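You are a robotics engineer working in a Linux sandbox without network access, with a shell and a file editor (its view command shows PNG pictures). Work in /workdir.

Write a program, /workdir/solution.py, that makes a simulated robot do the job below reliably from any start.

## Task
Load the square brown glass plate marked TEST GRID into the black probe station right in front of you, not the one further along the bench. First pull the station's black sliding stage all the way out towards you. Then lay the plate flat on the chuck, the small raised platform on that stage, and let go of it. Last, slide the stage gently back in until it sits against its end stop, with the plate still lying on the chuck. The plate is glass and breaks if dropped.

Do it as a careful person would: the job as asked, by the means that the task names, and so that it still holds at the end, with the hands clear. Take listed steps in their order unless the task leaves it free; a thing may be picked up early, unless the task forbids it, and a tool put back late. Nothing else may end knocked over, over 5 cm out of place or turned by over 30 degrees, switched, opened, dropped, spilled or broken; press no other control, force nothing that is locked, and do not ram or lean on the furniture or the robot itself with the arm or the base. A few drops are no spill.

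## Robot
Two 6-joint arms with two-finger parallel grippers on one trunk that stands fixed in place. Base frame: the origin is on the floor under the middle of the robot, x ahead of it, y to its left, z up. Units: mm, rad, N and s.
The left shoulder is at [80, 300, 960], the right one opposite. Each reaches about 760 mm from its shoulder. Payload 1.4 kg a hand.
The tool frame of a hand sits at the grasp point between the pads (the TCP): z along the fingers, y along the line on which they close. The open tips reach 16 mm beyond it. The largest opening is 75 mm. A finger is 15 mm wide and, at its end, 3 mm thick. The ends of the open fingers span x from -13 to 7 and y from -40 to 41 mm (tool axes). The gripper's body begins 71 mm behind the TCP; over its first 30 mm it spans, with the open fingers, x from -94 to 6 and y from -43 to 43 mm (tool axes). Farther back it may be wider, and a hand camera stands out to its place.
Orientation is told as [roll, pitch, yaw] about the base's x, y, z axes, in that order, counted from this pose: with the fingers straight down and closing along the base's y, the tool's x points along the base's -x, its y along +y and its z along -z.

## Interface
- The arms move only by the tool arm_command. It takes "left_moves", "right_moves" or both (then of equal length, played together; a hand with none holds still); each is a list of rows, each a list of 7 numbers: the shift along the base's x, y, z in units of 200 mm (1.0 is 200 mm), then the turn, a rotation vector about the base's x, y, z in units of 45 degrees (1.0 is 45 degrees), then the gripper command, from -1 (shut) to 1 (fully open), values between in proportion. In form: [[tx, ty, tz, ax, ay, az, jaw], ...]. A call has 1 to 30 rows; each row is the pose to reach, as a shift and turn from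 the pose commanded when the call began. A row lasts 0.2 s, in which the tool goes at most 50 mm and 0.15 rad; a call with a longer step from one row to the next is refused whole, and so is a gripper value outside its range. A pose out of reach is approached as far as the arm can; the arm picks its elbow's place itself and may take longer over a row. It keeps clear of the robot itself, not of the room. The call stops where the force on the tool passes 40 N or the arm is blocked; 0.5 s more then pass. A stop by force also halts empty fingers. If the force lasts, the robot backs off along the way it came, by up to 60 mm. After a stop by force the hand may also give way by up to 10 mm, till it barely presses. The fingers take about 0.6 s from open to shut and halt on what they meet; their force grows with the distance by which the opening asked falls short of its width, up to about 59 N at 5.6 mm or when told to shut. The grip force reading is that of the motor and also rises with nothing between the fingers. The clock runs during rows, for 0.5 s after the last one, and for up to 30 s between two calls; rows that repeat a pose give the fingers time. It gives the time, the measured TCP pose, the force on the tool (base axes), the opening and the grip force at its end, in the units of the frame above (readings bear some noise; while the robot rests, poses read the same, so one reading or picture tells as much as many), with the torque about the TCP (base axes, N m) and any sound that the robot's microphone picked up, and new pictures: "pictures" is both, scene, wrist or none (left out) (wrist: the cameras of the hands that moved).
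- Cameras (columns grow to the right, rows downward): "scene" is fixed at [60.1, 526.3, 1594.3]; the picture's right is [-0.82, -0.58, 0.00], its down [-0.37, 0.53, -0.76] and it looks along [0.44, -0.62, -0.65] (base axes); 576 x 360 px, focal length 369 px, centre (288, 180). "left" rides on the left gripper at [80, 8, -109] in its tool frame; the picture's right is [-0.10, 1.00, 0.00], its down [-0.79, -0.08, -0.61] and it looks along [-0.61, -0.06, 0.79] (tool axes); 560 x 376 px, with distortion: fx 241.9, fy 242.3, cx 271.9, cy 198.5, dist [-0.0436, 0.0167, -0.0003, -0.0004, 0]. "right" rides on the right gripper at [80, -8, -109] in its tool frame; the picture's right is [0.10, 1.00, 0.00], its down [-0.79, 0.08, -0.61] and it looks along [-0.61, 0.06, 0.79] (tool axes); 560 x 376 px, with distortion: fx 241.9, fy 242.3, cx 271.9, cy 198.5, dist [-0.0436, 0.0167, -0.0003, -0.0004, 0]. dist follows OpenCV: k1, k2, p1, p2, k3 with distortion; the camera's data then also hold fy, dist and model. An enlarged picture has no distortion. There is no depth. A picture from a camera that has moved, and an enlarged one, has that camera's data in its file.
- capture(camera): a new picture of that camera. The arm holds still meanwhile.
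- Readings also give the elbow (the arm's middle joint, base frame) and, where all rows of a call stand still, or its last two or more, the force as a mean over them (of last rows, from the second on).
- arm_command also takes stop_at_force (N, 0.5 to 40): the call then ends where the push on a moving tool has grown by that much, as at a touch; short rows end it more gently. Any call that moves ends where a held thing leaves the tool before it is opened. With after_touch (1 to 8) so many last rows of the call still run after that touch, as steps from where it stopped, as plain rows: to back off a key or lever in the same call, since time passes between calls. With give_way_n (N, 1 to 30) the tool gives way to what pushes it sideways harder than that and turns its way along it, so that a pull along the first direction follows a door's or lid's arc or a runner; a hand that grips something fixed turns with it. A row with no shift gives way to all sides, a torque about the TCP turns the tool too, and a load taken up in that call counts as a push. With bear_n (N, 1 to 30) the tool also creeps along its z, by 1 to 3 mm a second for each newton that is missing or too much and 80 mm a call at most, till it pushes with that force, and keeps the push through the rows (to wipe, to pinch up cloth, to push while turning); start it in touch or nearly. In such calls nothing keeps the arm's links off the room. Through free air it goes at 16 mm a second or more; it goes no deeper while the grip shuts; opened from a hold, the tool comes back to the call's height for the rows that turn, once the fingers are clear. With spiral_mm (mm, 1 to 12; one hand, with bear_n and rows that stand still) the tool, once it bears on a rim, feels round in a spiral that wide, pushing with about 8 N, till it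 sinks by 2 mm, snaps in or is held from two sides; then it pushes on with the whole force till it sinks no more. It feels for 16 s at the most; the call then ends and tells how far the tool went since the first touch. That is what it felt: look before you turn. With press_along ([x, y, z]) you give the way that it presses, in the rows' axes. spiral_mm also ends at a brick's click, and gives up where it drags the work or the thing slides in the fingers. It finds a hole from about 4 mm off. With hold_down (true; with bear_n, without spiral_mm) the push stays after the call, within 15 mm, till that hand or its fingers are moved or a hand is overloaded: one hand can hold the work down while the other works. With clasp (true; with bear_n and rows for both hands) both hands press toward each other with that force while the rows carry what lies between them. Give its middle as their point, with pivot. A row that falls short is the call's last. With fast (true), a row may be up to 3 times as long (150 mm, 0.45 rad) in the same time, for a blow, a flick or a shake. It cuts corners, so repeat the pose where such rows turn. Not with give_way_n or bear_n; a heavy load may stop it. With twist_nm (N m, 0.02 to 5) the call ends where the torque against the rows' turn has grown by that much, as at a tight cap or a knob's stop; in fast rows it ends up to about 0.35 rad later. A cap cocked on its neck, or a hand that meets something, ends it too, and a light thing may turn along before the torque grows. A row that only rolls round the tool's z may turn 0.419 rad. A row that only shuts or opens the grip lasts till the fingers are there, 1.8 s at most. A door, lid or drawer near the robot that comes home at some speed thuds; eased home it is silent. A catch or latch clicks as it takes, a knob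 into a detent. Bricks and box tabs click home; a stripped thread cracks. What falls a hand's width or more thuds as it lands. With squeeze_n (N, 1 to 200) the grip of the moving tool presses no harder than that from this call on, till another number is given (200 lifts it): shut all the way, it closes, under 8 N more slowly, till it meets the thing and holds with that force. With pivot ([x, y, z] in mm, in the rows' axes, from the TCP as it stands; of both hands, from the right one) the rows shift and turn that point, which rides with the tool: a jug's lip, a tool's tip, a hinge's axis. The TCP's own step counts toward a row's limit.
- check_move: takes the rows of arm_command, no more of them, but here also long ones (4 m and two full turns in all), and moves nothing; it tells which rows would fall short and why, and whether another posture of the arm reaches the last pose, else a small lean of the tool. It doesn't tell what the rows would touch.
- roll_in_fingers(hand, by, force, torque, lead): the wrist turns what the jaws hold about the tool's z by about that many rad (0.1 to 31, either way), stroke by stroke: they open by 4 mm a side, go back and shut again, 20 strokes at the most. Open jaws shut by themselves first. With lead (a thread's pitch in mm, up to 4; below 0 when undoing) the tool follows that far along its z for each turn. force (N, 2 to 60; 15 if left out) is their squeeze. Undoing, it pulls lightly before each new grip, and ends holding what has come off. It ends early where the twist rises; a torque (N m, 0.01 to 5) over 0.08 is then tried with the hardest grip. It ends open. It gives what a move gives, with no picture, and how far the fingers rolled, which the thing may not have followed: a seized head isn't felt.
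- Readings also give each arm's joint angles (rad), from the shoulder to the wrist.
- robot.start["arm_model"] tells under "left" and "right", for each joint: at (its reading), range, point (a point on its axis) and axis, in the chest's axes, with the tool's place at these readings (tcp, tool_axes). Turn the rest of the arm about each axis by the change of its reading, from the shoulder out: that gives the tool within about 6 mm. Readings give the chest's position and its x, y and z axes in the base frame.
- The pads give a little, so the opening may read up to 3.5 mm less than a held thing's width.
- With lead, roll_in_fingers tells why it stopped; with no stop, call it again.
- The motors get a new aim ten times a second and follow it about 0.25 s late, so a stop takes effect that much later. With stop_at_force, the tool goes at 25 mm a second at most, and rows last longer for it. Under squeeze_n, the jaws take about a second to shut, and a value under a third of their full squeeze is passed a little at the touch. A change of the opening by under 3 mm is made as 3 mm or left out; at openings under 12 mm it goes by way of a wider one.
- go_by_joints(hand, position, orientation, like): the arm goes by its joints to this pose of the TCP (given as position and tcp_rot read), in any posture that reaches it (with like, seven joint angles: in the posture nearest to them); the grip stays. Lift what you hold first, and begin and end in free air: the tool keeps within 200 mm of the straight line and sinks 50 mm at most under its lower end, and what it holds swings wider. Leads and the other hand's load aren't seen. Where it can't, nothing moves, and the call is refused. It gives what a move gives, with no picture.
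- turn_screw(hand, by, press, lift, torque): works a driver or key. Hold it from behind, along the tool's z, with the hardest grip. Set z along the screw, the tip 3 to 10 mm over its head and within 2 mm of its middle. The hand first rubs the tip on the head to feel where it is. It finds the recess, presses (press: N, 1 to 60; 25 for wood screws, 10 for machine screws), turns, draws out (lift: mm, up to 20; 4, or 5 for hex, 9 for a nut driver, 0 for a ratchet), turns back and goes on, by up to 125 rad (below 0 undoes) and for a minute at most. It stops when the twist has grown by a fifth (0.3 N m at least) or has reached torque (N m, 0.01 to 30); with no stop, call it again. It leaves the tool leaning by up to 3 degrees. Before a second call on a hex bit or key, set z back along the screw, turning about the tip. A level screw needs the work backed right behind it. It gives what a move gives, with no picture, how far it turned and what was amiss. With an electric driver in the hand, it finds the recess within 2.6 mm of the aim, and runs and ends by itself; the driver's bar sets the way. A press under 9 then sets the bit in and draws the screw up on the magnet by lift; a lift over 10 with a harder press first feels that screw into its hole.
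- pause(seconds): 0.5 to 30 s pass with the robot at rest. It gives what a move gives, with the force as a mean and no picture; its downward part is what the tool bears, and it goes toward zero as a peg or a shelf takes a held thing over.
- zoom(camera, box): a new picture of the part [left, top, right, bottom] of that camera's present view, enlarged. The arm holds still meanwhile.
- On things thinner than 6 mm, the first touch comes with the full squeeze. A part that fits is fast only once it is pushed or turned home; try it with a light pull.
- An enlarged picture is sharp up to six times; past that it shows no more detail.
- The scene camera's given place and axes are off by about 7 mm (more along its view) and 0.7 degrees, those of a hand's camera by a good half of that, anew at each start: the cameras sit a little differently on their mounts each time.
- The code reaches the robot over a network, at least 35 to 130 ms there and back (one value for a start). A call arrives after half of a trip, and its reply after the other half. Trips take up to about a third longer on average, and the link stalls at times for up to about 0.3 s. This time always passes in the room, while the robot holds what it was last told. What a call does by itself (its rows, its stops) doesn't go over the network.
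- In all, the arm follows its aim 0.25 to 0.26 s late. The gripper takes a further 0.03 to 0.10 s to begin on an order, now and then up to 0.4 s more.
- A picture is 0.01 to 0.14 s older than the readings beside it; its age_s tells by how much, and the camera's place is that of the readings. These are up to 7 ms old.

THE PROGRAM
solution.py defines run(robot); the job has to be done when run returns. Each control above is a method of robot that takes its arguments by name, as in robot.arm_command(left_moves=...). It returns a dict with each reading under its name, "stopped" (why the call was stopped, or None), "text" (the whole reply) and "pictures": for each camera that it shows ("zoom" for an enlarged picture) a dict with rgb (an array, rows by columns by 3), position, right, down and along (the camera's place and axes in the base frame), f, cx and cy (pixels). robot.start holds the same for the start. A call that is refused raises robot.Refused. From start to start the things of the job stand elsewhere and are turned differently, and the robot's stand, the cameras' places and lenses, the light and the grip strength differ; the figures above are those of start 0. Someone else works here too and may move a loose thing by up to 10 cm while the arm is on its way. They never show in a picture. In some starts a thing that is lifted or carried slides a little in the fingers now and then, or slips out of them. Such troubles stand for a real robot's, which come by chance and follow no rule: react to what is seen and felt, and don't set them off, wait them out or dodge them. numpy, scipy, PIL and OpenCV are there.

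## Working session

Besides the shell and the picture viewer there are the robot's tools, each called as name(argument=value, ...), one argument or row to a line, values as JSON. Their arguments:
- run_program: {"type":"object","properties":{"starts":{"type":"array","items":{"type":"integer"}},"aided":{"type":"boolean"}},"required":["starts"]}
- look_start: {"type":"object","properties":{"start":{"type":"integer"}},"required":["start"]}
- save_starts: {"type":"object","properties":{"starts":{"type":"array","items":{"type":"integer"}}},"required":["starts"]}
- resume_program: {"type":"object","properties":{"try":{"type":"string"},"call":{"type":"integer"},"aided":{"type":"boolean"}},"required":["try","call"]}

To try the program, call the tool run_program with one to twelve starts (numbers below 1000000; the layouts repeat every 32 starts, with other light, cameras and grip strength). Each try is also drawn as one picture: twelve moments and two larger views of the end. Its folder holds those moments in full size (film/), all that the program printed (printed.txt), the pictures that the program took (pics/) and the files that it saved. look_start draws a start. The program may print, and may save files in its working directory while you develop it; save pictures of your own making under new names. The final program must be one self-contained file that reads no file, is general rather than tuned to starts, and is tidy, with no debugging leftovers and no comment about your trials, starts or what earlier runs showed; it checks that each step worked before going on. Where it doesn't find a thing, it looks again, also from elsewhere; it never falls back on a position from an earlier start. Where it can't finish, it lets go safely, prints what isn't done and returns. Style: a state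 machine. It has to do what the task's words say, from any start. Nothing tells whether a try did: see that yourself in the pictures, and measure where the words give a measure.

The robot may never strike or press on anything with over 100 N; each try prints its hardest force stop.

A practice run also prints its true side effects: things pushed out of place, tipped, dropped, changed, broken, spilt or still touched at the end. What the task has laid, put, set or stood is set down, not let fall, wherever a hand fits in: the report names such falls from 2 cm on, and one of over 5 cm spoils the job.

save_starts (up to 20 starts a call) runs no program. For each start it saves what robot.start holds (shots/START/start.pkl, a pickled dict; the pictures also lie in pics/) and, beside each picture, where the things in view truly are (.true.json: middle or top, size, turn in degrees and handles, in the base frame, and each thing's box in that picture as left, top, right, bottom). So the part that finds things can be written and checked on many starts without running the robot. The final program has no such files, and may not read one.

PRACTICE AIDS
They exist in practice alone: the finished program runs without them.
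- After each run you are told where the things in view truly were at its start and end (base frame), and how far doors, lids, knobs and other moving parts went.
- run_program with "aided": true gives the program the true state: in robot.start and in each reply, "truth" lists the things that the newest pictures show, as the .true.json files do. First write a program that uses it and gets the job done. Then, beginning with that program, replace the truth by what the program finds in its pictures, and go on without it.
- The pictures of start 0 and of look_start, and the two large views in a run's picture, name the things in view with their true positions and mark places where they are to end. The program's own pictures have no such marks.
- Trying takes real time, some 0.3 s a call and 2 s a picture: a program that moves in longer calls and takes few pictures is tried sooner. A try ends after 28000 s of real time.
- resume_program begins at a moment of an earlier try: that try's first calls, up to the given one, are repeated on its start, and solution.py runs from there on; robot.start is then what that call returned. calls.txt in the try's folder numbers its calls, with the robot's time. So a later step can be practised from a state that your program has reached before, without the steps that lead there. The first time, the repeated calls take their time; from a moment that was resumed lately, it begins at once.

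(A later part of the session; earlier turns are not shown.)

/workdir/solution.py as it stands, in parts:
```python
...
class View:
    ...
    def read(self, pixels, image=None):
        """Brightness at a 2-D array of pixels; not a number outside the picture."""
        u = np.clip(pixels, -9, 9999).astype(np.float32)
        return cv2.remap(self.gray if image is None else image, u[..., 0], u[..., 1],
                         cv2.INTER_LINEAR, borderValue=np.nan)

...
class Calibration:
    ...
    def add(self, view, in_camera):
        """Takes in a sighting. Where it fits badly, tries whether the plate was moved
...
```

```bash
cd /workdir && sed -n 420,860p solution.py
```

```text
        return None
    found, _ = fit_grid_pose(view, match[0], pixels, pose(shift.ravel(), turn(spin)))
    cells = (np.array(sorted(GRID_CELLS)) - 4.5) * GRID_PITCH
    for _ in range(2):
        pixels, likeness = sharpen_cells(view, found, cells)
        good = likeness > 0.7
        if good.sum() < 35:
            return None
        found, misfit = fit_grid_pose(view, cells[good], pixels[good], found)
    if misfit > 0.4:
        return None
    sides = [found @ level_pose([0, 0, 0], k * np.pi / 2) for k in range(4)]
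    if yaw is None:
        strip = flat(np.dstack(np.meshgrid(np.arange(-36, 36, 0.7), np.arange(-62, -54, 1.0))))
        texts = [view.read(view.pixels(carry(side, strip))) for side in sides]
        votes = [np.nan_to_num(abs(text - cv2.blur(text, (9, 1)))).mean() for text in texts]
        if max(votes) < 2 * np.median(votes):
            return None
    else:
        votes = [(view.pose @ side)[:3, 0] @ heading(yaw) for side in sides]
    return sides[int(np.argmax(votes))] @ pose(-flat(GRID_SHIFT))


def chuck_candidates(view, centre, half):
    """Places at the chuck's height that look like a light disc of its size."""
    step = 2.5
    grid = level_grid(centre, np.add(half, 70), step)
    top = np.log(np.nan_to_num(view.sample(grid, blur=0.6), nan=30) + 20)
    model = np.hypot(*np.mgrid[-26:27, -26:27]) * step < CHUCK_RADIUS
    score = cv2.matchTemplate(top.astype(np.float32), model.astype(np.float32), cv2.TM_CCOEFF_NORMED)
    return [grid[row + 26, col + 26] for row, col, value in best_peaks(score, 16, 3) if value > 0.3]


def chuck_marks(yaw):
    """Points on the rings and on the cross that are cut into the chuck."""
    rings = [r * heading(a) for r in CHUCK_RINGS for a in np.arange(0, 2 * np.pi, 1 / r)]
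    cross = [r * heading(yaw + k * np.pi / 2) for k in range(4) for r in np.arange(1, CHUCK_RINGS[-1])]
    return np.array(rings + cross)


def chuck_pose(view, near):
    """Pose of the chuck from its rings and cross, or None."""
    eye, to_camera = view.pose[:3, 3], np.linalg.inv(view.pose)
    scale = view.focal[0] / np.linalg.norm(near - eye)
    smooth = cv2.GaussianBlur(view.gray, (0, 0), 0.7)
    ground = cv2.medianBlur(smooth.round().astype(np.uint8), int(1.5 * scale + 3) | 1)
    lines = np.minimum(abs(smooth - ground) / (ground + np.float32(30)), 0.08)
    radius = np.hypot(*np.mgrid[-64:65, -64:65]) * 0.75
    model = sum(np.exp(-0.5 * (radius - r) ** 2) for r in CHUCK_RINGS).astype(np.float32)
    found = []
    for farther in np.arange(0.88, 1.13, 0.02):
        grid = level_grid(eye + (near - eye) * farther, (85, 85), 0.75)
        top = np.nan_to_num(view.read(view.project(grid), lines))
        (row, col, value), = best_peaks(cv2.matchTemplate(top, model, cv2.TM_CCOEFF), 1, 1)
        found.append((value, grid[row + 64, col + 64]))
    middle = max(found, key=lambda item: item[0])[1]
    lines = cv2.GaussianBlur(lines, (0, 0), 0.8)

    def strength(points):
        return np.nan_to_num(view.read(view.pixels(carry(to_camera, points))[None], lines))[0]

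    yaw = max(np.radians(np.arange(-40, 41, 2)), key=lambda a: strength(middle + chuck_marks(a)).sum())
    marks, across = chuck_marks(0.0), heading(yaw_of(middle - eye) + np.pi / 2)

    def placed(p):
        position = middle + flat(p[:2]) + (middle - eye) * p[2] / 50
        return pose(position, turn(across * p[4] / 150) @ turn(UP * (yaw + p[3] / 30)))

    simplex = np.vstack([np.zeros(5), 0.7 * np.eye(5)])
    fit = minimize(lambda p: -strength(carry(placed(p), marks)).mean(), simplex[0], method='Nelder-Mead',
                   options=dict(initial_simplex=simplex, xatol=0.01, fatol=1e-6))
    chuck = placed(fit.x)
    plain = np.median(strength(carry(chuck, 1.16 * marks @ turn(UP * 0.5))))
    shown = np.mean(strength(carry(chuck, marks)) > 1.6 * plain + 0.003)
    return levelled(chuck) if shown > 0.55 and tilt_of(chuck) < 0.03 else None


def bench_edge(view, beyond, about):
    """A frame on the bench's edge, x pointing onto the bench, or None. It is sought
    in front of a point on the bench's top, at yaws near the given one."""
    depths = np.arange(-300.0, -10)
    strip = flat(np.dstack(np.meshgrid(depths, np.arange(-150.0, 151, 6))))
    found = []
    for yaw in about + np.radians(np.arange(-8, 8.1, 0.5)):
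        top = view.sample(carry(level_pose(beyond, yaw), strip))
        score = np.nan_to_num(top[:, 4:] - top[:, :-4]).mean(0) / np.percentile(np.nan_to_num(top, nan=40), 97)
        peak = np.flatnonzero(score >= 0.97 * score.max())
        found.append((score.max(), yaw, np.median(depths[2:-2][peak])))
    score, yaw, depth = max(found)
    return level_pose(beyond + depth * heading(yaw), yaw) if score > 0.25 else None


# --------------------------------------------------------- cameras and arms

class Camera:
    """A camera whose given pose is off by a shift and a turn: errors[:6]."""

    def __init__(self, robot, name, spread):
        self.robot, self.name = robot, name
        self.spread, self.errors = np.array(spread), np.zeros(len(spread))
        self.lens = robot.start['pictures'][name]

    def joints(self):
        return None

    def camera_pose(self, view, errors):
        return view.given @ pose(errors[:3], turn(errors[3:6]))

    def current(self):
        """The camera as it stands, for aiming; it takes no new picture."""
        return View(self.lens, self)

    def capture(self):
        return View(self.robot.capture(camera=self.name)['pictures'][self.name], self)

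    def zoom(self, points, margin):
        """An enlarged picture of these points, or None where they are out of view."""
        view = self.current()
        pixels = view.project(points)
        depth = np.linalg.norm(np.mean(points, axis=0) - view.pose[:3, 3])
        pad = margin * view.focal[0] / depth
        size = view.gray.shape[::-1]
        low, high = np.clip(pixels.min(0) - pad, 0, size), np.clip(pixels.max(0) + pad, 0, size)
        if (high - low).min() < 12:
            return None
        box = [int(v) for v in np.r_[low, high]]
        return View(self.robot.zoom(camera=self.name, box=box)['pictures']['zoom'], self)


class Arm(Camera):
    """An arm and the camera on it. Poses passed in and out are true ones: the
    offsets of the joints' readings (errors[6:]) are allowed for in here."""

    def __init__(self, robot, name, readings):
        super().__init__(robot, name, ARM_SPREAD)
        self.readings = readings
        model = robot.start['arm_model'][name]
        chest = pose(robot.start['chest position'], np.array(robot.start['chest axes']).T)
        self.real = [k for k, axis in enumerate(model['axis']) if any(axis)]
        self.zero = np.array(model['at'])[self.real]
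        self.limits = np.array(model['range'])[self.real]
        self.pivots = carry(chest, model['point'])[self.real]
        axes = np.array(model['axis'])[self.real] @ chest[:3, :3].T
        self.axes = axes / np.linalg.norm(axes, axis=1, keepdims=True)
        tool_axes = Rotation.from_matrix(np.array(model['tool_axes']).T).as_matrix()
        self.tool = chest @ pose(model['tcp'], tool_axes)
        self.aim = self.read_pose()
        self.mount = np.linalg.inv(self.aim) @ View(self.lens, self).given
        self.opening = FULL_OPENING

    def reading(self, what):
        return np.array(self.readings[self.name + '_' + what])

    def joints(self):
        return self.reading('joint angles')[self.real]

    def read_pose(self):
        lean = Rotation.from_euler('xyz', self.reading('tcp_rot')).as_matrix()
        return pose(self.reading('position'), lean @ np.diag([-1.0, 1, -1]))

    def chain(self, joints):
        """The tool's pose at these joint angles, and the joints' pivots and axes."""
        T, pivots, axes = np.eye(4), [], []
        for pivot, axis, angle in zip(self.pivots, self.axes, joints - self.zero):
            pivots.append(carry(T, pivot))
            axes.append(T[:3, :3] @ axis)
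            R = turn(axis * angle)
            T = T @ pose(pivot - R @ pivot, R)
        return T @ self.tool, np.array(pivots), np.array(axes)

    def correction(self, joints, errors):
        return self.chain(joints + errors[6:])[0] @ np.linalg.inv(self.chain(joints)[0])

    def camera_pose(self, view, errors):
        return self.correction(view.joints, errors) @ super().camera_pose(view, errors)

    def current(self):
        view = super().current()
        view.given = self.read_pose() @ self.mount
        return view

    @property
    def pose(self):
        return self.correction(self.joints(), self.errors) @ self.read_pose()

    def solve(self, target, joints):
        """True joint angles for the target, sought from the given ones, or None."""
        for _ in range(40):
            T, pivots, axes = self.chain(joints)
            miss = difference(target, T) * [1, 1, 1, 200, 200, 200]
            if np.linalg.norm(miss) < 0.02:
                return joints
            J = np.vstack([np.cross(axes, T[:3, 3] - pivots).T, 200 * axes.T])
            step = np.linalg.solve(J.T @ J + 4 * np.eye(6), J.T @ miss)
            joints = joints + step / max(1, abs(step).max() / 0.3)
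            joints = np.clip(joints, *(self.limits + self.errors[6:, None]).T)
        return None

    def solve_clear(self, target, joints):
        """Like solve, with the hand dipped where the wrist would meet the robot's mounting plate."""
        for dip in np.arange(0, 0.2, 0.006):
            joints = self.solve(dipped(target, dip), joints)
            if joints is None:
                break
            wrist = self.chain(joints - self.errors[6:])[1][3]
            if clearance(wrist[None], [MOUNTING_PLATE]) > WRIST_CLEARANCE:
                break
        return joints

    def room(self, joints):
        """How far the nearest joint is from its end."""
        if joints is None:
            return -1.0
        read = joints - self.errors[6:]
        return min((read - self.limits[:, 0]).min(), (self.limits[:, 1] - read).min())

    def room_at(self, target):
        joints = self.solve(target, self.zero)
        return self.room(self.solve(target, self.joints()) if joints is None else joints)

    def reaches(self, *targets):
        return all(self.room_at(target) > 0.05 for target in targets)

    def aimed_joints(self):
        joints = self.solve(self.aim, self.joints())
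        return (self.joints() if joints is None else joints) + self.errors[6:]

    def plan(self, targets, speed=180.0, spin=0.55):
        """Aims, one a row, along straight lines through the targets; None if out of reach."""
        joints = self.aimed_joints()
        here, aims = self.chain(joints)[0], []
        for target in targets:
            way = difference(target, here)
            seconds = max(np.linalg.norm(way[:3]) / speed, np.linalg.norm(way[3:]) / spin)
            rows = max(1, int(np.ceil(seconds / ROW_TIME)))
            for row in range(1, rows + 1):
                joints = self.solve_clear(stepped(here, way * row / rows), joints)
                if joints is None:
                    return None
                aims.append(self.chain(joints - self.errors[6:])[0])
            here = target
        return aims

    def play(self, aims):
        """Sends the aims as rows; raises Trouble where the robot stops early."""
        jaw = 2 * self.opening / FULL_OPENING - 1
        for first in range(0, len(aims), 30):
            batch = aims[first:first + 30]
            rows = [[float(v) for v in difference(aim, self.aim) / ROW_UNITS] + [jaw] for aim in batch]
            reply = self.robot.arm_command(**{self.name + '_moves': rows})
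            self.readings.update(reply)
            stop = reply['stopped'] or next((key for key in reply if 'out of reach' in key), None)
            self.aim = self.read_pose() if stop else batch[-1]
            if stop:
                raise Trouble('the %s hand was stopped: %s' % (self.name, stop))

    def move(self, *targets, speed=180.0, spin=0.55):
        aims = self.plan(targets, speed, spin)
        if aims is None:
            raise Trouble('the %s hand cannot reach its next pose' % self.name)
        self.play(aims)

    def follow(self, *targets, speed=60.0, spin=0.4):
        """Like move, but the aim keeps its present lead on the tool, and so its push."""
        lead = difference(self.chain(self.aimed_joints())[0], self.pose)
        if np.linalg.norm(lead[:3]) > MOST_LEAD:
            self.relax()
            raise Trouble('the %s hand is held up by something' % self.name)
        self.move(*[stepped(target, lead) for target in targets], speed=speed, spin=spin)

    def nudge(self, shift, speed=60.0):
        self.follow(shifted(self.pose, shift), speed=speed)

    def settle(self, target, within=1.5, lean=0.008):
        """Works against the joints' friction till the tool is at the target."""
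        for _ in range(6):
            miss = difference(target, self.pose)
            if np.linalg.norm(miss[:3]) < within and np.linalg.norm(miss[3:]) < lean:
                break
            self.follow(target)

    def close_in(self, target, gaps):
        """Goes in along the fingers in steps that each make up for the last one's miss.
        The joints never turn back on the way, so their friction stays as it is."""
        for gap in gaps:
            self.follow(backed(target, gap))
            if np.linalg.norm(relative(target, self.pose[:3, 3])[:2]) > 12:
                raise Trouble('the %s hand has strayed from its way in' % self.name)

    def creep(self, way, step, stall, free, most):
        """Steps along the way till two steps take the tool less than `stall` mm; tells whether
        that happened. A stall within the first `free` mm is put down to the joints' friction."""
        start, gone = self.pose[:3, 3], [0.0]
        while gone[-1] < most and len(gone) * step < most + 30:
            self.nudge(way * step, speed=10.0)
            gone.append((self.pose[:3, 3] - start) @ way)
            if len(gone) > 2 and gone[-1] > free and gone[-1] - gone[-3] < stall:
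                return True
        return False

    def relax(self, along=np.zeros(3)):
        """Aims at the place where the tool is, so that it no longer pushes, save along the given way."""
        lead = 0.7 * along * max(difference(self.aim, self.read_pose())[:3] @ along, 6)
        self.play(self.plan([shifted(self.pose, 2 * UP + lead)], speed=30.0) or [self.read_pose()])

    def grip(self, opening):
        self.opening = opening
        self.play([self.aim] * 3)

    def looking_at(self, point, position, roll):
        """The pose at this position that shows the point clear of the fingers (roll in degrees)."""
        sight = turn([0, -np.radians(14), 0])[:, 2]

        def miss(angles):
            axes = hand_axes(*angles, roll)
            way = point - position - axes @ self.mount[:3, 3]
            return axes @ sight - way / np.linalg.norm(way)

        return pose(position, hand_axes(*least_squares(miss, [0.0, 30.0]).x, roll))

    def go_look(self, point, viewpoint):
        """Moves to the viewpoint, facing the point, unless that is out of reach."""
        position, roll, above = viewpoint
        target = self.looking_at(point + above * UP, np.array(position, float), roll)
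        if self.plan([target]) is None:
            return False
        self.move(target)
        return True


class Calibration:
    """Errors of the arms and cameras, from sightings of the plate lying level on the bench."""

    def __init__(self, cameras):
        self.cameras = cameras
        self.sightings = []
        self.places = []

    def fit(self, places):
        """Least squares, with sighting k showing the plate at its place number places[k]."""
        def unpack(scaled):
            parts = np.split(scaled, np.cumsum([len(camera.spread) for camera in self.cameras]))
            return {camera: part * camera.spread for camera, part in zip(self.cameras, parts)}

        def misfit(scaled):
            errors = unpack(scaled)
            plates = [view.source.camera_pose(view, errors[view.source]) @ seen for view, seen in self.sightings]
            height = np.mean([plate[2, 3] for plate in plates])
            rows = []
            for place in sorted(set(places)):
                group = [plate for plate, k in zip(plates, places) if k == place]
                middle = np.mean([plate[:3, 3] for plate in group], axis=0)
                mean = level_pose([*middle[:2], height], yaw_of(sum(plate[:3, 0] for plate in group)))
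                rows += [difference(plate, mean) / SIGHTING_NOISE for plate in group]
            return np.r_[np.ravel(rows), scaled]

        start = np.concatenate([camera.errors / camera.spread for camera in self.cameras])
        fit = least_squares(misfit, start, method='lm', xtol=1e-3, ftol=1e-3)
        return dict(cost=2 * fit.cost, errors=unpack(fit.x), places=places)

    def add(self, view, in_camera):
        """Takes in a sighting. Where it fits badly, tries whether the plate was moved
        between two sightings or whether one of them is an odd one out."""
        self.sightings.append((view, in_camera))
        places = self.places + (self.places[-1:] or [0])
        fits, count, new = [self.fit(places)], len(places), max(places) + 1
        if fits[0]['cost'] > 10 * count:
            moved = [places[:k] + [p + new for p in places[k:]] for k in range(1, count)]
            odd = [places[:k] + [new] + places[k + 1:] for k in range(1, count - 1)]
            as_before = [places[:-1] + [p] for p in set(places) - {places[-1]}]
            fits += map(self.fit, moved + odd + as_before)
        best = min(fits, key=lambda fit: fit['cost'] + 45 * len(set(fit['places'])))
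        for camera in self.cameras:
            camera.errors = best['errors'][camera]
        self.places = best['places']

    def count(self, arm):
        return sum(view.source is arm for view, _ in self.sightings)


# ----------------------------------------------------------------- the job

class Job:
    """A state machine: each state is a method that returns the next one."""

    def __init__(self, robot):
        readings = dict(robot.start)
        self.troubles = (Trouble, robot.Refused, cv2.error, ValueError)
        self.left, self.right = Arm(robot, 'left', readings), Arm(robot, 'right', readings)
        self.scene = Camera(robot, 'scene', SCENE_SPREAD)
        self.calibration = Calibration([self.left, self.right, self.scene])
        self.station = self.chuck = self.edge = self.plate = None
        self.edges_seen = {}    # the bench's edge as each viewpoint showed it
        self.held = None        # the plate's pose in the left hand
        self.laid = None        # the plate's pose on the chuck
        self.out = 0.0          # how far the stage is out
        self.at_stop = False    # whether its last slide ended on an end stop
        self.steps_done = 0

    # Looking.

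    def sight_plate(self, camera, near, yaw=None):
        """An enlarged picture of the place and the plate's pose in that camera, or None."""
        sizes = ((PLATE_REACH, 30), (70, 8)) if yaw is None else ((50, 10), (PLATE_REACH, 30))
        for radius, margin in sizes:
            view = camera.zoom(circle(near, radius), margin)
            seen = plate_in_camera(view, near, yaw) if view else None
            if seen is not None:
                return view, seen
        return None

    def measure_plate(self, camera, expected):
        sighting = self.sight_plate(camera, expected[:3, 3], yaw_of(expected[:3, 0]))
        return sighting[0].pose @ sighting[1] if sighting else None

    def measure_chuck(self, camera, expected):
        view = camera.zoom(circle(expected[:3, 3], CHUCK_RADIUS), 20)
        return chuck_pose(view, expected[:3, 3]) if view else None

    def measure_from(self, arm, viewpoints, measure, expected):
        """Tries the viewpoints in turn till the measure gives a pose; else None."""
        for viewpoint in viewpoints:
            found = measure(arm, expected) if arm.go_look(expected[:3, 3], viewpoint) else None
            if found is not None:
                return found
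        return None

    def spot_plate(self, camera):
        """Looks for the plate on the bench, first where it last lay; gives the sighting or None."""
        def places():
            if self.plate is not None:
                yield self.plate[:3, 3]
            yield from plate_candidates(camera.capture(), *BENCH_AREA)

        for near in places():
            sighting = self.sight_plate(camera, near)
            if sighting:
                self.plate = levelled(sighting[0].pose @ sighting[1])
                return sighting
        return None
```

```bash
cd /workdir && sed -n 860,1283p solution.py
```

```text
    def spot_plate_from(self, arm, viewpoint):
        places = [BENCH_AREA[0]] if self.plate is None else [self.plate[:3, 3], BENCH_AREA[0]]
        return self.spot_plate(arm) if any(arm.go_look(place, viewpoint) for place in places) else None

    def learn_from(self, sighting):
        if sighting:
            self.calibration.add(*sighting)
            self.plate = levelled(sighting[0].pose @ sighting[1])

    def measure_stage(self, measure, rider):
        """Finds how far the stage is out from a thing that rides on it, given in the
        chuck's frame; gives that thing's pose."""
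        for out in sorted(np.linspace(0, STAGE_TRAVEL, 5), key=lambda out: abs(out - self.out)):
            found = self.measure_from(self.left, LEFT_ON_CHUCK, measure, self.station @ pose([-out, 0, 0]) @ rider)
            if found is not None:
                self.out = rider[0, 3] - relative(self.station, found[:3, 3])[0]
                return found
        raise Trouble('it is not to be seen where the stage stands')

    def adopt(self, plate):
        """Takes over a measure of the plate from a new posture. A small difference is the arm's
        error, which holds for the bench's edge too; a large one means that the plate was moved."""
        if plate is None or apart(plate, self.plate) > 18:
            raise Trouble('the plate is no longer where it was')
        self.edge = shifted(self.edge, difference(plate, self.plate)[:3])
        self.plate = levelled(plate)

    def check_unmoved(self, plate, within):
        now = self.measure_plate(self.right, plate)
        if now is None or apart(now, plate) > within:
            raise Trouble('the plate is no longer where it was')

    def measure_hold(self):
        """Sees how the plate sits in the left hand."""
        expected = self.left.pose @ self.held
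        plate = self.measure_plate(self.right, expected)
        if plate is None:
            plate = self.measure_from(self.right, RIGHT_ON_CHUCK, self.measure_plate, expected)
        if plate is not None:
            self.held = np.linalg.inv(self.left.pose) @ plate
        self.check_hold()

    def holds_plate(self):
        return self.held is not None and self.left.reading('finger_gap') > 0.5

    def check_hold(self):
        if not self.holds_plate():
            raise Trouble('the plate is not in the hand')

    # Moving about.

    def park(self, arm):
        position, angles = PARKED[arm.name]
        arm.move(pose(position, hand_axes(*angles)))

    def withdraw(self, arm):
        """Opens an empty hand, draws it back along its fingers and parks it."""
        arm.relax()
        arm.grip(max(arm.opening, RELEASE_OPENING))
        for _ in range(4):
            if arm.pose[0, 3] > FREE_BEFORE - 60 and arm.reaches(backed(arm.pose, 55)):
                arm.nudge(-50 * arm.pose[:3, 2])
        self.park(arm)
        arm.aim = arm.read_pose()

    # The stage.

    def handle_grip(self):
        """The left hand's pose on the handle: the first grip that can take the stage all the way home."""
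        inward = self.station[:3, 0]
        for yaw, slope, roll in HANDLE_GRIPS:
            axes = turn([0, np.radians(slope), 0]) @ hand_axes(yaw, 0, roll)
            grip = backed(self.station @ pose(HANDLE, axes), 5)
            if self.left.reaches(shifted(grip, SPARE_REACH * inward)):
                break
        return shifted(grip, -self.out * inward)

    def before_handle(self, grip):
        """The pose on the line of approach that lies clear of the station."""
        depth = relative(self.station, grip[:3, 3])[0]
        return backed(grip, np.clip(depth + 340, 45, 170))

    def slide_stage(self, direction):
        """Takes the handle and slides the stage out (-1) or in (1), creeping onto the end stop."""
        left, grip, way = self.left, self.handle_grip(), direction * self.station[:3, 0]
        remaining = self.out if direction > 0 else STAGE_TRAVEL - self.out
        left.opening, self.at_stop = 45.0, False
        left.move(self.before_handle(grip))
        left.move(backed(grip, 45), speed=110)
        left.close_in(grip, gaps=(33, 22, 11, 0))
        left.grip(0.0)
        if not 5 < left.reading('finger_gap') < 16:
            raise Trouble('the fingers missed the handle')
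        start = left.pose[:3, 3]
        try:
            left.nudge(way * max(remaining - 12, 0), speed=45)
            ahead = remaining - (left.pose[:3, 3] - start) @ way
            self.at_stop = left.creep(way, step=3.5, stall=4.0, free=ahead - 6, most=ahead + 12)
        finally:
            grip = pose(left.pose[:3, 3], grip[:3, :3])
            self.out -= (grip[:3, 3] - start) @ self.station[:3, 0]
            left.relax(along=way)
            left.grip(45.0)
        left.follow(shifted(backed(grip, 4), REVERSING_SAG * UP))
        for gap in (10, 18, 30):
            left.follow(backed(grip, gap))
        left.move(self.before_handle(grip), speed=110)
        if not self.at_stop:
            raise Trouble('the stage met no end stop')

    # Sliding the plate to the bench's edge.

    def corner_grip(self):
        """The left hand's pose on the plate's near corner."""
        yaw = diagonal_near(self.plate, yaw_of(self.edge[:3, 0]) + OFFER_HEADING)
        place = self.plate[:3, 3] - (PLATE_REACH - GRIP_DEPTH + TIP_LENGTH) * heading(yaw)
        return pose(place, hand_axes(np.degrees(yaw), 0, 90))

    def by_station(self):
        """Whether the plate lies under the station's base or close to it."""
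        return clearance(relative(self.station, plate_outline(self.plate)), [STATION_BASE]) < 12

    def on_offer(self):
        """Whether the plate can be taken as it lies: fingers off the bench, plate clear of the station."""
        grip = self.corner_grip()
        return (relative(self.edge, carry(grip, FINGERTIP))[0] < -8 and not self.by_station()
                and min(self.left.room_at(backed(grip, by)) for by in (-5, 90)) > 0.15)

    def offer_misses(self):
        """The shift and the turn that would lay the plate's corner over the edge.
        A plate by the station first comes straight out, past the station's feet."""
        middle, yaw = self.plate[:3, 3], yaw_of(self.edge[:3, 0]) + OFFER_HEADING
        too_deep = relative(self.edge, middle)[0] - OFFER_DEPTH
        if too_deep > 12 and self.by_station():
            return -too_deep * self.edge[:3, 0], 0.0
        goal = carry(self.edge, [OFFER_DEPTH, np.clip(middle[1], *OFFER_SPAN) - self.edge[1, 3], 0])
        return flat((goal - middle)[:2]), yaw - diagonal_near(self.plate, yaw)

    def stroke(self, hand, opening, spare=0.0):
        """Poses that lead the plate to the edge with the fingertips on top, as far as that is safe
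        with this much to spare. The plate turns only while it slides, so a short way with much
        turning takes a swerve."""
        shift, spin = self.offer_misses()
        spin = spin if opening and abs(spin) > TURN_LEEWAY else 0.0
        swerve = np.sqrt(max((SLIDE_PER_TURN * spin) ** 2 - shift @ shift, 0)) / 2 * -self.edge[:3, 1]
        middle, outline, poses = self.plate[:3, 3], hand_outline(opening), []
        tips = FINGERTIP + np.outer([1, -1], [0, opening / 2, 0])
        if abs(relative(self.plate, carry(hand, tips))).max() > PLATE_SIDE / 2 - 3 - spare:
            return poses
        for part in np.linspace(0, 1, STROKE_POSES):
            place = middle + part * shift + (1 - abs(2 * part - 1)) * swerve
            T = level_pose(place, part * spin) @ pose(-middle) @ hand
            if not (relative(self.edge, carry(T, tips))[:, 0].min() > 12 + spare
                    and clearance(relative(self.station, carry(T, outline)), STATION_PARTS) > 6 + spare
                    and self.right.reaches(backed(T, -10 - spare))):
                break
            poses.append(T)
        return poses

    def pressing_pose(self):
        """Where to set the fingertips down, and how far apart, for a long stroke."""
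        ahead, spin = yaw_of(self.edge[:3, 0]), self.offer_misses()[1]
        best = (0, None, None)
        for opening, dips, roll in PRESS_STYLES:
            for aside, beyond, dip, swing in product((0, -20, -45), (6, -12, -30, -48, -66), dips, (0, 20, -20)):
                yaw = ahead - 0.6 * spin + np.radians(swing)
                axes = hand_axes(np.degrees(yaw), dip, roll)
                touch = pose(carry(level_pose(self.plate[:3, 3], yaw), [beyond, aside, 0]) - axes @ FINGERTIP, axes)
                length = len(self.stroke(touch, opening, spare=8))
                if length > best[0] and self.right.reaches(raised(touch, 20), raised(touch, 50)):
                    best = (length, touch, opening)
                if best[0] == STROKE_POSES:
                    break
            if best[0] > 3:
                break
        if best[0] < 2:
            raise Trouble('the fingertips cannot get onto the plate')
        return best[1:]

    def drag_plate(self):
        """With the fingertips pressed on the plate, strokes and looks in turn."""
        right = self.right
        for _ in range(7):
            poses = self.stroke(right.pose, right.opening)
            if len(poses) < 2:
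                return
            right.follow(*poses[1:], speed=50, spin=0.3)
            self.plate = shifted(self.plate, 0.85 * flat(difference(right.pose, poses[0])[:2]))
            now = self.measure_plate(right, self.plate)
            if now is None:
                return
            self.plate = levelled(now)
            if relative(self.edge, self.plate[:3, 3])[0] < OFFER_DEPTH + 4 and self.on_offer():
                return

    # Carrying the plate.

    def holding_pose(self, place, above):
        """The left hand's pose that holds the plate this far above a place."""
        return shifted(place, above * UP) @ np.linalg.inv(self.held)

    def carried_at(self, middle):
        """The plate's pose with its middle here and the hand at its carrying heading."""
        yaw = yaw_of(self.station[:3, 0]) + CARRYING_HEADING - yaw_of(np.linalg.inv(self.held)[:3, 2])
        return level_pose(middle, yaw)

    def place_on_chuck(self):
        return self.carried_at(self.chuck[:3, 3] + PLATE_THICK * UP)

    def carry_before(self, place, above):
        """Lifts the plate and takes it along a lane in front of the bench till it faces the place."""
        def in_lane(middle):
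            T = self.holding_pose(self.carried_at(middle), 0)
            return shifted(T, -(relative(self.edge, T[:3, 3])[0] + LANE) * self.edge[:3, 0])

        left = self.left
        left.settle(shifted(left.pose, 35 * UP), within=8, lean=0.03)
        start, end = in_lane(carry(left.pose, self.held[:3, 3])), in_lane(place[:3, 3] + above * UP)
        low, high = sorted((start, end), key=lambda T: T[2, 3])
        left.move(start, shifted(low, (high - low)[2, 3] * UP), end, speed=120, spin=0.3)

    def set_down(self, place):
        """Lowers the plate from just above the place till it rests, and lets go."""
        left = self.left
        gap = (left.pose @ self.held)[2, 3] - place[2, 3]
        if not left.creep(-UP, step=2.0, stall=1.0, free=gap - 4, most=gap + 8):
            raise Trouble('the plate does not come to rest')
        left.grip(12.0)
        self.held = None
        left.grip(RELEASE_OPENING)
        left.move(backed(left.pose, 45), speed=40)
        left.move(backed(left.pose, 70))

    # States.

    def raise_hands(self):
        self.left.move(pose([330, 280, 1000], hand_axes(0, 70, 0)))
        self.right.move(pose([340, -300, 990], hand_axes(0, 80, 0)))
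        return self.calibrate

    def calibrate(self):
        """The right camera looks both before and after the left one, in case the plate is moved meanwhile."""
        left, right = self.left, self.right
        for arm, viewpoints in ((right, RIGHT_ON_BENCH[:3]), (left, LEFT_ON_BENCH), (right, RIGHT_ON_BENCH[3:])):
            for viewpoint in viewpoints:
                self.learn_from(self.spot_plate_from(arm, viewpoint))
            self.park(arm)
            if not self.calibration.count(self.scene):
                self.learn_from(self.spot_plate(self.scene) if self.plate is None
                                else self.sight_plate(self.scene, self.plate[:3, 3]))
        if min(self.calibration.count(left), self.calibration.count(right)) < 3:
            raise Trouble('the hand cameras saw too little of the plate')
        return self.find_station

    def find_station(self):
        middle = np.r_[STATION_AREA[0], self.plate[2, 3] - PLATE_THICK + CHUCK_HEIGHT]
        for viewpoint in LEFT_ON_CHUCK:
            if self.left.go_look(middle, viewpoint):
                for near in chuck_candidates(self.left.capture(), middle, STATION_AREA[1]):
                    chuck = self.measure_chuck(self.left, pose(near))
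                    if chuck is not None and abs(chuck[2, 3] - middle[2]) < 15:
                        self.station = chuck
                        return self.pull_stage
        raise Trouble('the chuck is not to be seen')

    def pull_stage(self):
        self.slide_stage(-1)
        return self.check_pulled

    def check_pulled(self):
        self.chuck = self.measure_stage(self.measure_chuck, np.eye(4))
        if self.out < STAGE_TRAVEL - 10 or not self.at_stop:
            return self.pull_stage
        self.out, self.steps_done = STAGE_TRAVEL, 1
        self.park(self.left)
        return self.find_edge

    def find_edge(self):
        """The edge is trusted only where a second viewpoint has shown it in the same place."""
        for k, viewpoint in enumerate(RIGHT_ON_BENCH):
            if not self.spot_plate_from(self.right, viewpoint):
                continue
            on_bench = self.plate[:3, 3] - PLATE_THICK * UP
            edge = bench_edge(self.right.capture(), on_bench, yaw_of(self.station[:3, 0]))
            if edge is None:
                continue
            self.edges_seen[k] = edge
            if sum(same_edge(edge, other) for other in self.edges_seen.values()) > 1:
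                self.edge = edge
                return self.take_plate if self.on_offer() else self.slide_plate
        self.park(self.right)
        self.spot_plate(self.scene)
        raise Trouble('the plate and the edge of the bench are not to be seen')

    def slide_plate(self):
        right = self.right
        touch, right.opening = self.pressing_pose()
        hover = raised(touch, 20)
        right.move(raised(touch, 50), hover)
        right.settle(hover, within=5)
        self.adopt(self.measure_plate(right, self.plate))
        landed, ahead = shifted(hover, -20 * UP), heading(yaw_of(touch[:3, 2]))
        right.move(landed, shifted(landed, -PRESS_DEPTH * (UP + 0.55 * ahead)), speed=30)
        self.adopt(self.measure_plate(right, self.plate))
        self.drag_plate()
        right.relax()
        right.follow(raised(right.pose, 45))
        right.opening = FULL_OPENING
        return self.find_edge

    def take_plate(self):
        """The left camera sets the grip; the right one watches the plate till the fingers have shut."""
        left, right = self.left, self.right
        watched = self.measure_from(right, RIGHT_ON_GRIP, self.measure_plate, self.plate)
        if watched is None:
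            raise Trouble('the right camera gets no view of the plate')
        self.adopt(self.measure_from(left, LEFT_ON_BENCH[::-1], self.measure_plate, self.plate))
        grip = self.corner_grip()
        left.opening = 44.0
        left.move(shifted(backed(grip, 52), 50 * UP), backed(grip, 50))
        left.settle(backed(grip, 45), within=3, lean=0.01)
        self.check_unmoved(watched, 3)
        left.nudge(42 * grip[:3, 2])
        left.settle(shifted(grip, UP))
        left.grip(0.0)
        self.check_unmoved(watched, 6)
        self.held = np.linalg.inv(left.pose) @ self.plate
        self.check_hold()
        self.laid = np.linalg.inv(self.chuck) @ self.place_on_chuck()
        self.park(right)
        return self.carry_plate

    def carry_plate(self):
        self.carry_before(self.place_on_chuck(), HOVER)
        chuck = self.measure_from(self.right, RIGHT_ON_CHUCK, self.measure_chuck, self.chuck)
        self.chuck = self.chuck if chuck is None else chuck
        self.check_hold()
        self.left.move(self.holding_pose(self.place_on_chuck(), HOVER), speed=100, spin=0.3)
        return self.lay_plate

    def lay_plate(self):
        self.measure_hold()
        for above in (40, 16, 7):
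            self.left.settle(self.holding_pose(self.place_on_chuck(), above), within=above / 5)
            self.measure_hold()
        self.set_down(self.place_on_chuck())
        return self.check_laid

    def check_laid(self):
        expected = self.chuck @ self.laid
        plate = self.measure_from(self.right, RIGHT_ON_CHUCK, self.measure_plate, expected)
        self.park(self.right)
        if plate is None:
            plate = self.measure_from(self.left, LEFT_ON_CHUCK, self.measure_plate, expected)
        if plate is None:
            self.park(self.left)
            return self.find_edge
        self.laid = np.linalg.inv(self.chuck) @ plate
        if not lies_on_chuck(plate, self.chuck):
            raise Trouble('the plate does not lie flat on the chuck')
        self.steps_done = 2
        return self.push_stage

    def push_stage(self):
        self.slide_stage(1)
        return self.check_home

    def check_home(self):
        plate = self.measure_stage(self.measure_plate, self.laid)
        if self.out > 10 or not self.at_stop:
            return self.push_stage
        if not lies_on_chuck(plate, self.station):
            raise Trouble('the plate no longer lies flat on the chuck')
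        self.steps_done = 3
        self.park(self.left)
        return None

    # Running.

    def recover(self, state):
        """Gets clear after a state has failed, and tells where to go on."""
        if self.holds_plate():
            return self.carry_plate
        self.held = None
        self.withdraw(self.right)
        self.withdraw(self.left)
        return {self.pull_stage: self.check_pulled, self.push_stage: self.check_home,
                self.slide_plate: self.find_edge, self.take_plate: self.find_edge,
                self.carry_plate: self.check_laid, self.lay_plate: self.check_laid}.get(state, state)

    def give_up(self):
        """Lays a held plate back on the bench and takes the hands away."""
        if self.holds_plate():
            self.held = np.linalg.inv(self.corner_grip()) @ self.plate
            self.park(self.right)
            self.carry_before(self.plate, 35)
            self.left.move(self.holding_pose(self.plate, 35), speed=100, spin=0.3)
            self.left.settle(self.holding_pose(self.plate, 7))
            self.set_down(self.plate)
        self.withdraw(self.right)
        self.withdraw(self.left)

    def run(self):
        state, failed, visits, failures = self.raise_hands, False, Counter(), Counter()
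        while state and visits[state] < MOST_VISITS and failures[state] < MOST_FAILURES:
            visits[state] += 1
            try:
                state, failed = self.recover(state) if failed else state(), False
            except self.troubles as trouble:
                print('%s: %s' % (state.__name__, trouble))
                failures[state] += 1
                failed = True
        if state:
            try:
                self.give_up()
            except self.troubles as trouble:
                print('while letting go: %s' % trouble)
        undone = STEPS[self.steps_done:]
        print('Not done: ' + '; '.join(undone) if undone else 'Done.')


def run(robot):
    Job(robot).run()
```

```bash
cd /workdir && awk '{ if (length($0)>m) m=length($0) } END {print "max line", m}' solution.py && grep -n -i -E "dbg|debug|open\(|imwrite|truth|pickle|start [0-9]|trial" solution.py; python3 - <<'E'
import ast,re
src=open('solution.py').read()
t=ast.parse(src)
names=set()
for n in ast.walk(t):
    if isinstance(n,(ast.FunctionDef,ast.ClassDef)): names.add(n.name)
for n in t.body:
    if isinstance(n,ast.Assign):
        for x in n.targets:
            if isinstance(x,ast.Name): names.add(x.id)
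print('unused:',[n for n in names if len(re.findall(r'\b'+n+r'\b',src))<2])
E
md5sum solution.py; cp solution.py final_candidate_1.txt
```

```text
max line 116
unused: []
425e29d847025b9449e36cff5e18bb32  solution.py
```

run_program(
  starts=[77,78,79,80,83,84,87,88,89,90,91,92],
)

```text
start 77: the program ran to its end; ended at 222 s after 180 calls; force stops 0; side effects: none; picture: runs/035_start77/film.png
truly, at the start (base frame, mm): probe station 2 stage middle [759.0, 40.0, 1009.0], slid to 0.0 (shut 0.0, open 190.0); photomask middle [582.0, -233.0, 901.0], turned 180.0 degrees; probe station 2 chuck top [760.0, 40.0, 1105.0], turned -90.0 degrees; breakdown tester lead middle [511.0, 217.0, 918.0]; ohmmeter lead middle [533.0, 250.0, 974.0]; breakdown tester range knob middle [563.0, 350.0, 947.0], turned to 0.0 degrees (shut 0.0, open 180.0); breakdown tester run button middle [570.0, 398.0, 952.0], slid to -0.0 (shut 0.0, open 4.0); probe station 2 vacuum switch middle [557.0, 165.0, 977.0], turned to -0.0 degrees (shut 0.0, open 50.0); ohmmeter range knob middle [568.0, 350.0, 1047.0], turned to 0.0 degrees (shut 0.0, open 180.0); ohmmeter run button middle [575.0, 398.0, 1052.0], slid to -0.0 (shut 0.0, open 4.0); probe station 2 ring light switch middle [557.0, -87.0, 977.0], turned to -0.0 degrees (shut 0.0, open 50.0); breakdown tester middle [710.0, 410.0, 950.0], turned -90.0 degrees; ohmmeter middle [715.0, 410.0, 1050.0], turned -90.0 degrees; lab stool middle [570.0, -130.0, 333.0], turned -110.0 degrees
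truly, at the end (base frame, mm): probe station 2 stage middle [759.0, 40.0, 1009.0], slid to -0.0 (shut 0.0, open 190.0); photomask middle [757.0, 40.0, 1106.0], turned -180.0 degrees; probe station 2 chuck top [760.0, 40.0, 1105.0], turned -90.0 degrees; ohmmeter lead middle [529.0, 248.0, 979.0]; probe station 2 vacuum switch middle [557.0, 165.0, 977.0], turned to -0.0 degrees (shut 0.0, open 50.0); breakdown tester lead middle [511.0, 217.0, 918.0]; ohmmeter range knob middle [568.0, 350.0, 1047.0], turned to 0.0 degrees (shut 0.0, open 180.0); ohmmeter run button middle [575.0, 398.0, 1052.0], slid to -0.0 (shut 0.0, open 4.0); breakdown tester range knob middle [563.0, 350.0, 947.0], turned to 0.0 degrees (shut 0.0, open 180.0); breakdown tester run button middle [570.0, 398.0, 952.0], slid to -0.0 (shut 0.0, open 4.0); computer mouse middle [570.0, -740.0, 919.0], turned -10.0 degrees; probe station 2 ring light switch middle [557.0, -87.0, 977.0], turned to -0.0 degrees (shut 0.0, open 50.0); computer monitor middle [770.0, -465.0, 1133.0], turned -90.0 degrees; capacitance meter power switch middle [562.0, -833.0, 944.0], turned to -0.0 degrees (shut 0.0, open 50.0); ohmmeter middle [715.0, 410.0, 1050.0], turned -90.0 degrees
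truly, parts that move: probe station 2 stage slides from 0 (shut) to 190 (open) mm: 0 at the start, 0 to 190 on the way, -0 at the end; breakdown tester range knob turns from 0 (shut) to 180 (open) degrees: 0 at the start, 0 to 0 on the way, 0 at the end; breakdown tester run button slides from 0 (shut) to 4 (open) mm: -0 at the start, -0 to -0 on the way, -0 at the end; probe station 2 vacuum switch turns from 0 (shut) to 50 (open) degrees: -0 at the start, -0 to -0 on the way, -0 at the end; ohmmeter range knob turns from 0 (shut) to 180 (open) degrees: 0 at the start, 0 to 0 on the way, 0 at the end; ohmmeter run button slides from 0 (shut) to 4 (open) mm: -0 at the start, -0 to -0 on the way, -0 at the end; probe station 2 ring light switch turns from 0 (shut) to 50 (open) degrees: -0 at the start, -0 to -0 on the way, -0 at the end; probe station 2 probe lift lever turns from 0 (shut) to 36 (open) degrees: 36 at the start, 36 to 36 on the way, 36 at the end
Done.

start 78: the program ran to its end; ended at 184 s after 137 calls; force stops 0; side effects: none; picture: runs/035_start78/film.png
truly, at the start (base frame, mm): probe station 2 stage middle [809.0, 40.0, 1009.0], slid to 0.0 (shut 0.0, open 190.0); photomask middle [563.0, -319.0, 901.0], turned 34.0 degrees; probe station 2 chuck top [810.0, 40.0, 1105.0], turned -90.0 degrees; breakdown tester lead middle [561.0, 217.0, 918.0]; ohmmeter lead middle [578.0, 248.0, 981.0]; breakdown tester range knob middle [613.0, 350.0, 947.0], turned to 0.0 degrees (shut 0.0, open 180.0); breakdown tester run button middle [620.0, 398.0, 952.0], slid to -0.0 (shut 0.0, open 4.0); probe station 2 vacuum switch middle [607.0, 165.0, 977.0], turned to -0.0 degrees (shut 0.0, open 50.0); ohmmeter range knob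 middle [618.0, 350.0, 1047.0], turned to 0.0 degrees (shut 0.0, open 180.0); ohmmeter run button middle [625.0, 398.0, 1052.0], slid to -0.0 (shut 0.0, open 4.0); probe station 2 ring light switch middle [607.0, -87.0, 977.0], turned to -0.0 degrees (shut 0.0, open 50.0); breakdown tester power switch middle [612.0, 542.0, 944.0], turned to -0.0 degrees (shut 0.0, open 50.0); ohmmeter power switch middle [617.0, 542.0, 1044.0], turned to -0.0 degrees (shut 0.0, open 50.0); breakdown tester middle [760.0, 410.0, 950.0], turned -90.0 degrees; ohmmeter middle [765.0, 410.0, 1050.0], turned -90.0 degrees
truly, at the end (base frame, mm): probe station 2 stage middle [809.0, 40.0, 1009.0], slid to 0.0 (shut 0.0, open 190.0); photomask middle [809.0, 40.0, 1106.0], turned 5.0 degrees; probe station 2 chuck top [810.0, 40.0, 1105.0], turned -90.0 degrees; ohmmeter lead middle [578.0, 248.0, 981.0]; breakdown tester lead middle [561.0, 217.0, 918.0]; probe station 2 vacuum switch middle [607.0, 165.0, 977.0], turned to -0.0 degrees (shut 0.0, open 50.0); ohmmeter range knob middle [618.0, 350.0, 1047.0], turned to 0.0 degrees (shut 0.0, open 180.0); ohmmeter run button middle [625.0, 398.0, 1052.0], slid to -0.0 (shut 0.0, open 4.0); breakdown tester range knob middle [613.0, 350.0, 947.0], turned to 0.0 degrees (shut 0.0, open 180.0); breakdown tester run button middle [620.0, 398.0, 952.0], slid to -0.0 (shut 0.0, open 4.0); computer mouse middle [620.0, -740.0, 919.0], turned -10.0 degrees; probe station 2 ring light switch middle [607.0, -87.0, 977.0], turned to -0.0 degrees (shut 0.0, open 50.0); capacitance meter power switch middle [612.0, -833.0, 944.0], turned to -0.0 degrees (shut 0.0, open 50.0)
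truly, parts that move: probe station 2 stage slides from 0 (shut) to 190 (open) mm: 0 at the start, 0 to 190 on the way, 0 at the end; breakdown tester range knob turns from 0 (shut) to 180 (open) degrees: 0 at the start, 0 to 0 on the way, 0 at the end; breakdown tester run button slides from 0 (shut) to 4 (open) mm: -0 at the start, -0 to -0 on the way, -0 at the end; probe station 2 vacuum switch turns from 0 (shut) to 50 (open) degrees: -0 at the start, -0 to -0 on the way, -0 at the end; ohmmeter range knob turns from 0 (shut) to 180 (open) degrees: 0 at the start, 0 to 0 on the way, 0 at the end; ohmmeter run button slides from 0 (shut) to 4 (open) mm: -0 at the start, -0 to -0 on the way, -0 at the end; probe station 2 ring light switch turns from 0 (shut) to 50 (open) degrees: -0 at the start, -0 to -0 on the way, -0 at the end; breakdown tester power switch turns from 0 (shut) to 50 (open) degrees: -0 at the start, -0 to -0 on the way, -0 at the end
Done.

start 79: the program ran to its end; ended at 180 s after 143 calls; force stops 0; side effects: none; picture: runs/035_start79/film.png
truly, at the start (base frame, mm): probe station 2 stage middle [759.0, 40.0, 1009.0], slid to 0.0 (shut 0.0, open 190.0); photomask middle [517.0, -308.0, 901.0], turned 106.0 degrees; probe station 2 chuck top [760.0, 40.0, 1105.0], turned -90.0 degrees; breakdown tester lead middle [511.0, 217.0, 918.0]; ohmmeter lead middle [528.0, 248.0, 981.0]; breakdown tester range knob middle [563.0, 350.0, 947.0], turned to 0.0 degrees (shut 0.0, open 180.0); breakdown tester run button middle [570.0, 398.0, 952.0], slid to -0.0 (shut 0.0, open 4.0); probe station 2 vacuum switch middle [557.0, 165.0, 977.0], turned to -0.0 degrees (shut 0.0, open 50.0); ohmmeter range knob middle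 [568.0, 350.0, 1047.0], turned to 0.0 degrees (shut 0.0, open 180.0); ohmmeter run button middle [575.0, 398.0, 1052.0], slid to -0.0 (shut 0.0, open 4.0); probe station 2 ring light switch middle [557.0, -87.0, 977.0], turned to -0.0 degrees (shut 0.0, open 50.0); breakdown tester power switch middle [562.0, 542.0, 944.0], turned to -0.0 degrees (shut 0.0, open 50.0); ohmmeter power switch middle [567.0, 542.0, 1044.0], turned to -0.0 degrees (shut 0.0, open 50.0); breakdown tester middle [710.0, 410.0, 950.0], turned -90.0 degrees; ohmmeter middle [715.0, 410.0, 1050.0], turned -90.0 degrees; lab stool middle [570.0, -130.0, 333.0], turned -110.0 degrees
truly, at the end (base frame, mm): probe station 2 stage middle [759.0, 40.0, 1009.0], slid to -0.0 (shut 0.0, open 190.0); photomask middle [759.0, 40.0, 1106.0], turned 95.0 degrees; probe station 2 chuck top [760.0, 40.0, 1105.0], turned -90.0 degrees; ohmmeter lead middle [528.0, 248.0, 981.0]; probe station 2 vacuum switch middle [557.0, 165.0, 977.0], turned to -0.0 degrees (shut 0.0, open 50.0); breakdown tester lead middle [511.0, 217.0, 918.0]; ohmmeter range knob middle [568.0, 350.0, 1047.0], turned to 0.0 degrees (shut 0.0, open 180.0); ohmmeter run button middle [575.0, 398.0, 1052.0], slid to -0.0 (shut 0.0, open 4.0); breakdown tester range knob middle [563.0, 350.0, 947.0], turned to 0.0 degrees (shut 0.0, open 180.0); breakdown tester run button middle [570.0, 398.0, 952.0], slid to -0.0 (shut 0.0, open 4.0); computer mouse middle [570.0, -740.0, 919.0], turned -10.0 degrees; probe station 2 ring light switch middle [557.0, -87.0, 977.0], turned to -0.0 degrees (shut 0.0, open 50.0); capacitance meter power switch middle [562.0, -833.0, 944.0], turned to -0.0 degrees (shut 0.0, open 50.0); computer monitor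 middle [770.0, -465.0, 1133.0], turned -90.0 degrees; ohmmeter power switch middle [567.0, 542.0, 1044.0], turned to -0.0 degrees (shut 0.0, open 50.0); ohmmeter middle [715.0, 410.0, 1050.0], turned -90.0 degrees
truly, parts that move: probe station 2 stage slides from 0 (shut) to 190 (open) mm: 0 at the start, 0 to 190 on the way, -0 at the end; breakdown tester range knob turns from 0 (shut) to 180 (open) degrees: 0 at the start, 0 to 0 on the way, 0 at the end; breakdown tester run button slides from 0 (shut) to 4 (open) mm: -0 at the start, -0 to -0 on the way, -0 at the end; probe station 2 vacuum switch turns from 0 (shut) to 50 (open) degrees: -0 at the start, -0 to -0 on the way, -0 at the end; ohmmeter range knob turns from 0 (shut) to 180 (open) degrees: 0 at the start, 0 to 0 on the way, 0 at the end; ohmmeter run button slides from 0 (shut) to 4 (open) mm: -0 at the start, -0 to -0 on the way, -0 at the end; probe station 2 ring light switch turns from 0 (shut) to 50 (open) degrees: -0 at the start, -0 to -0 on the way, -0 at the end; breakdown tester power switch turns from 0 (shut) to 50 (open) degrees: -0 at the start, -0 to -0 on the way, -0 at the end
Done.

start 80: the program ran to its end; ended at 218 s after 166 calls; force stops 0; side effects: none; picture: runs/035_start80/film.png
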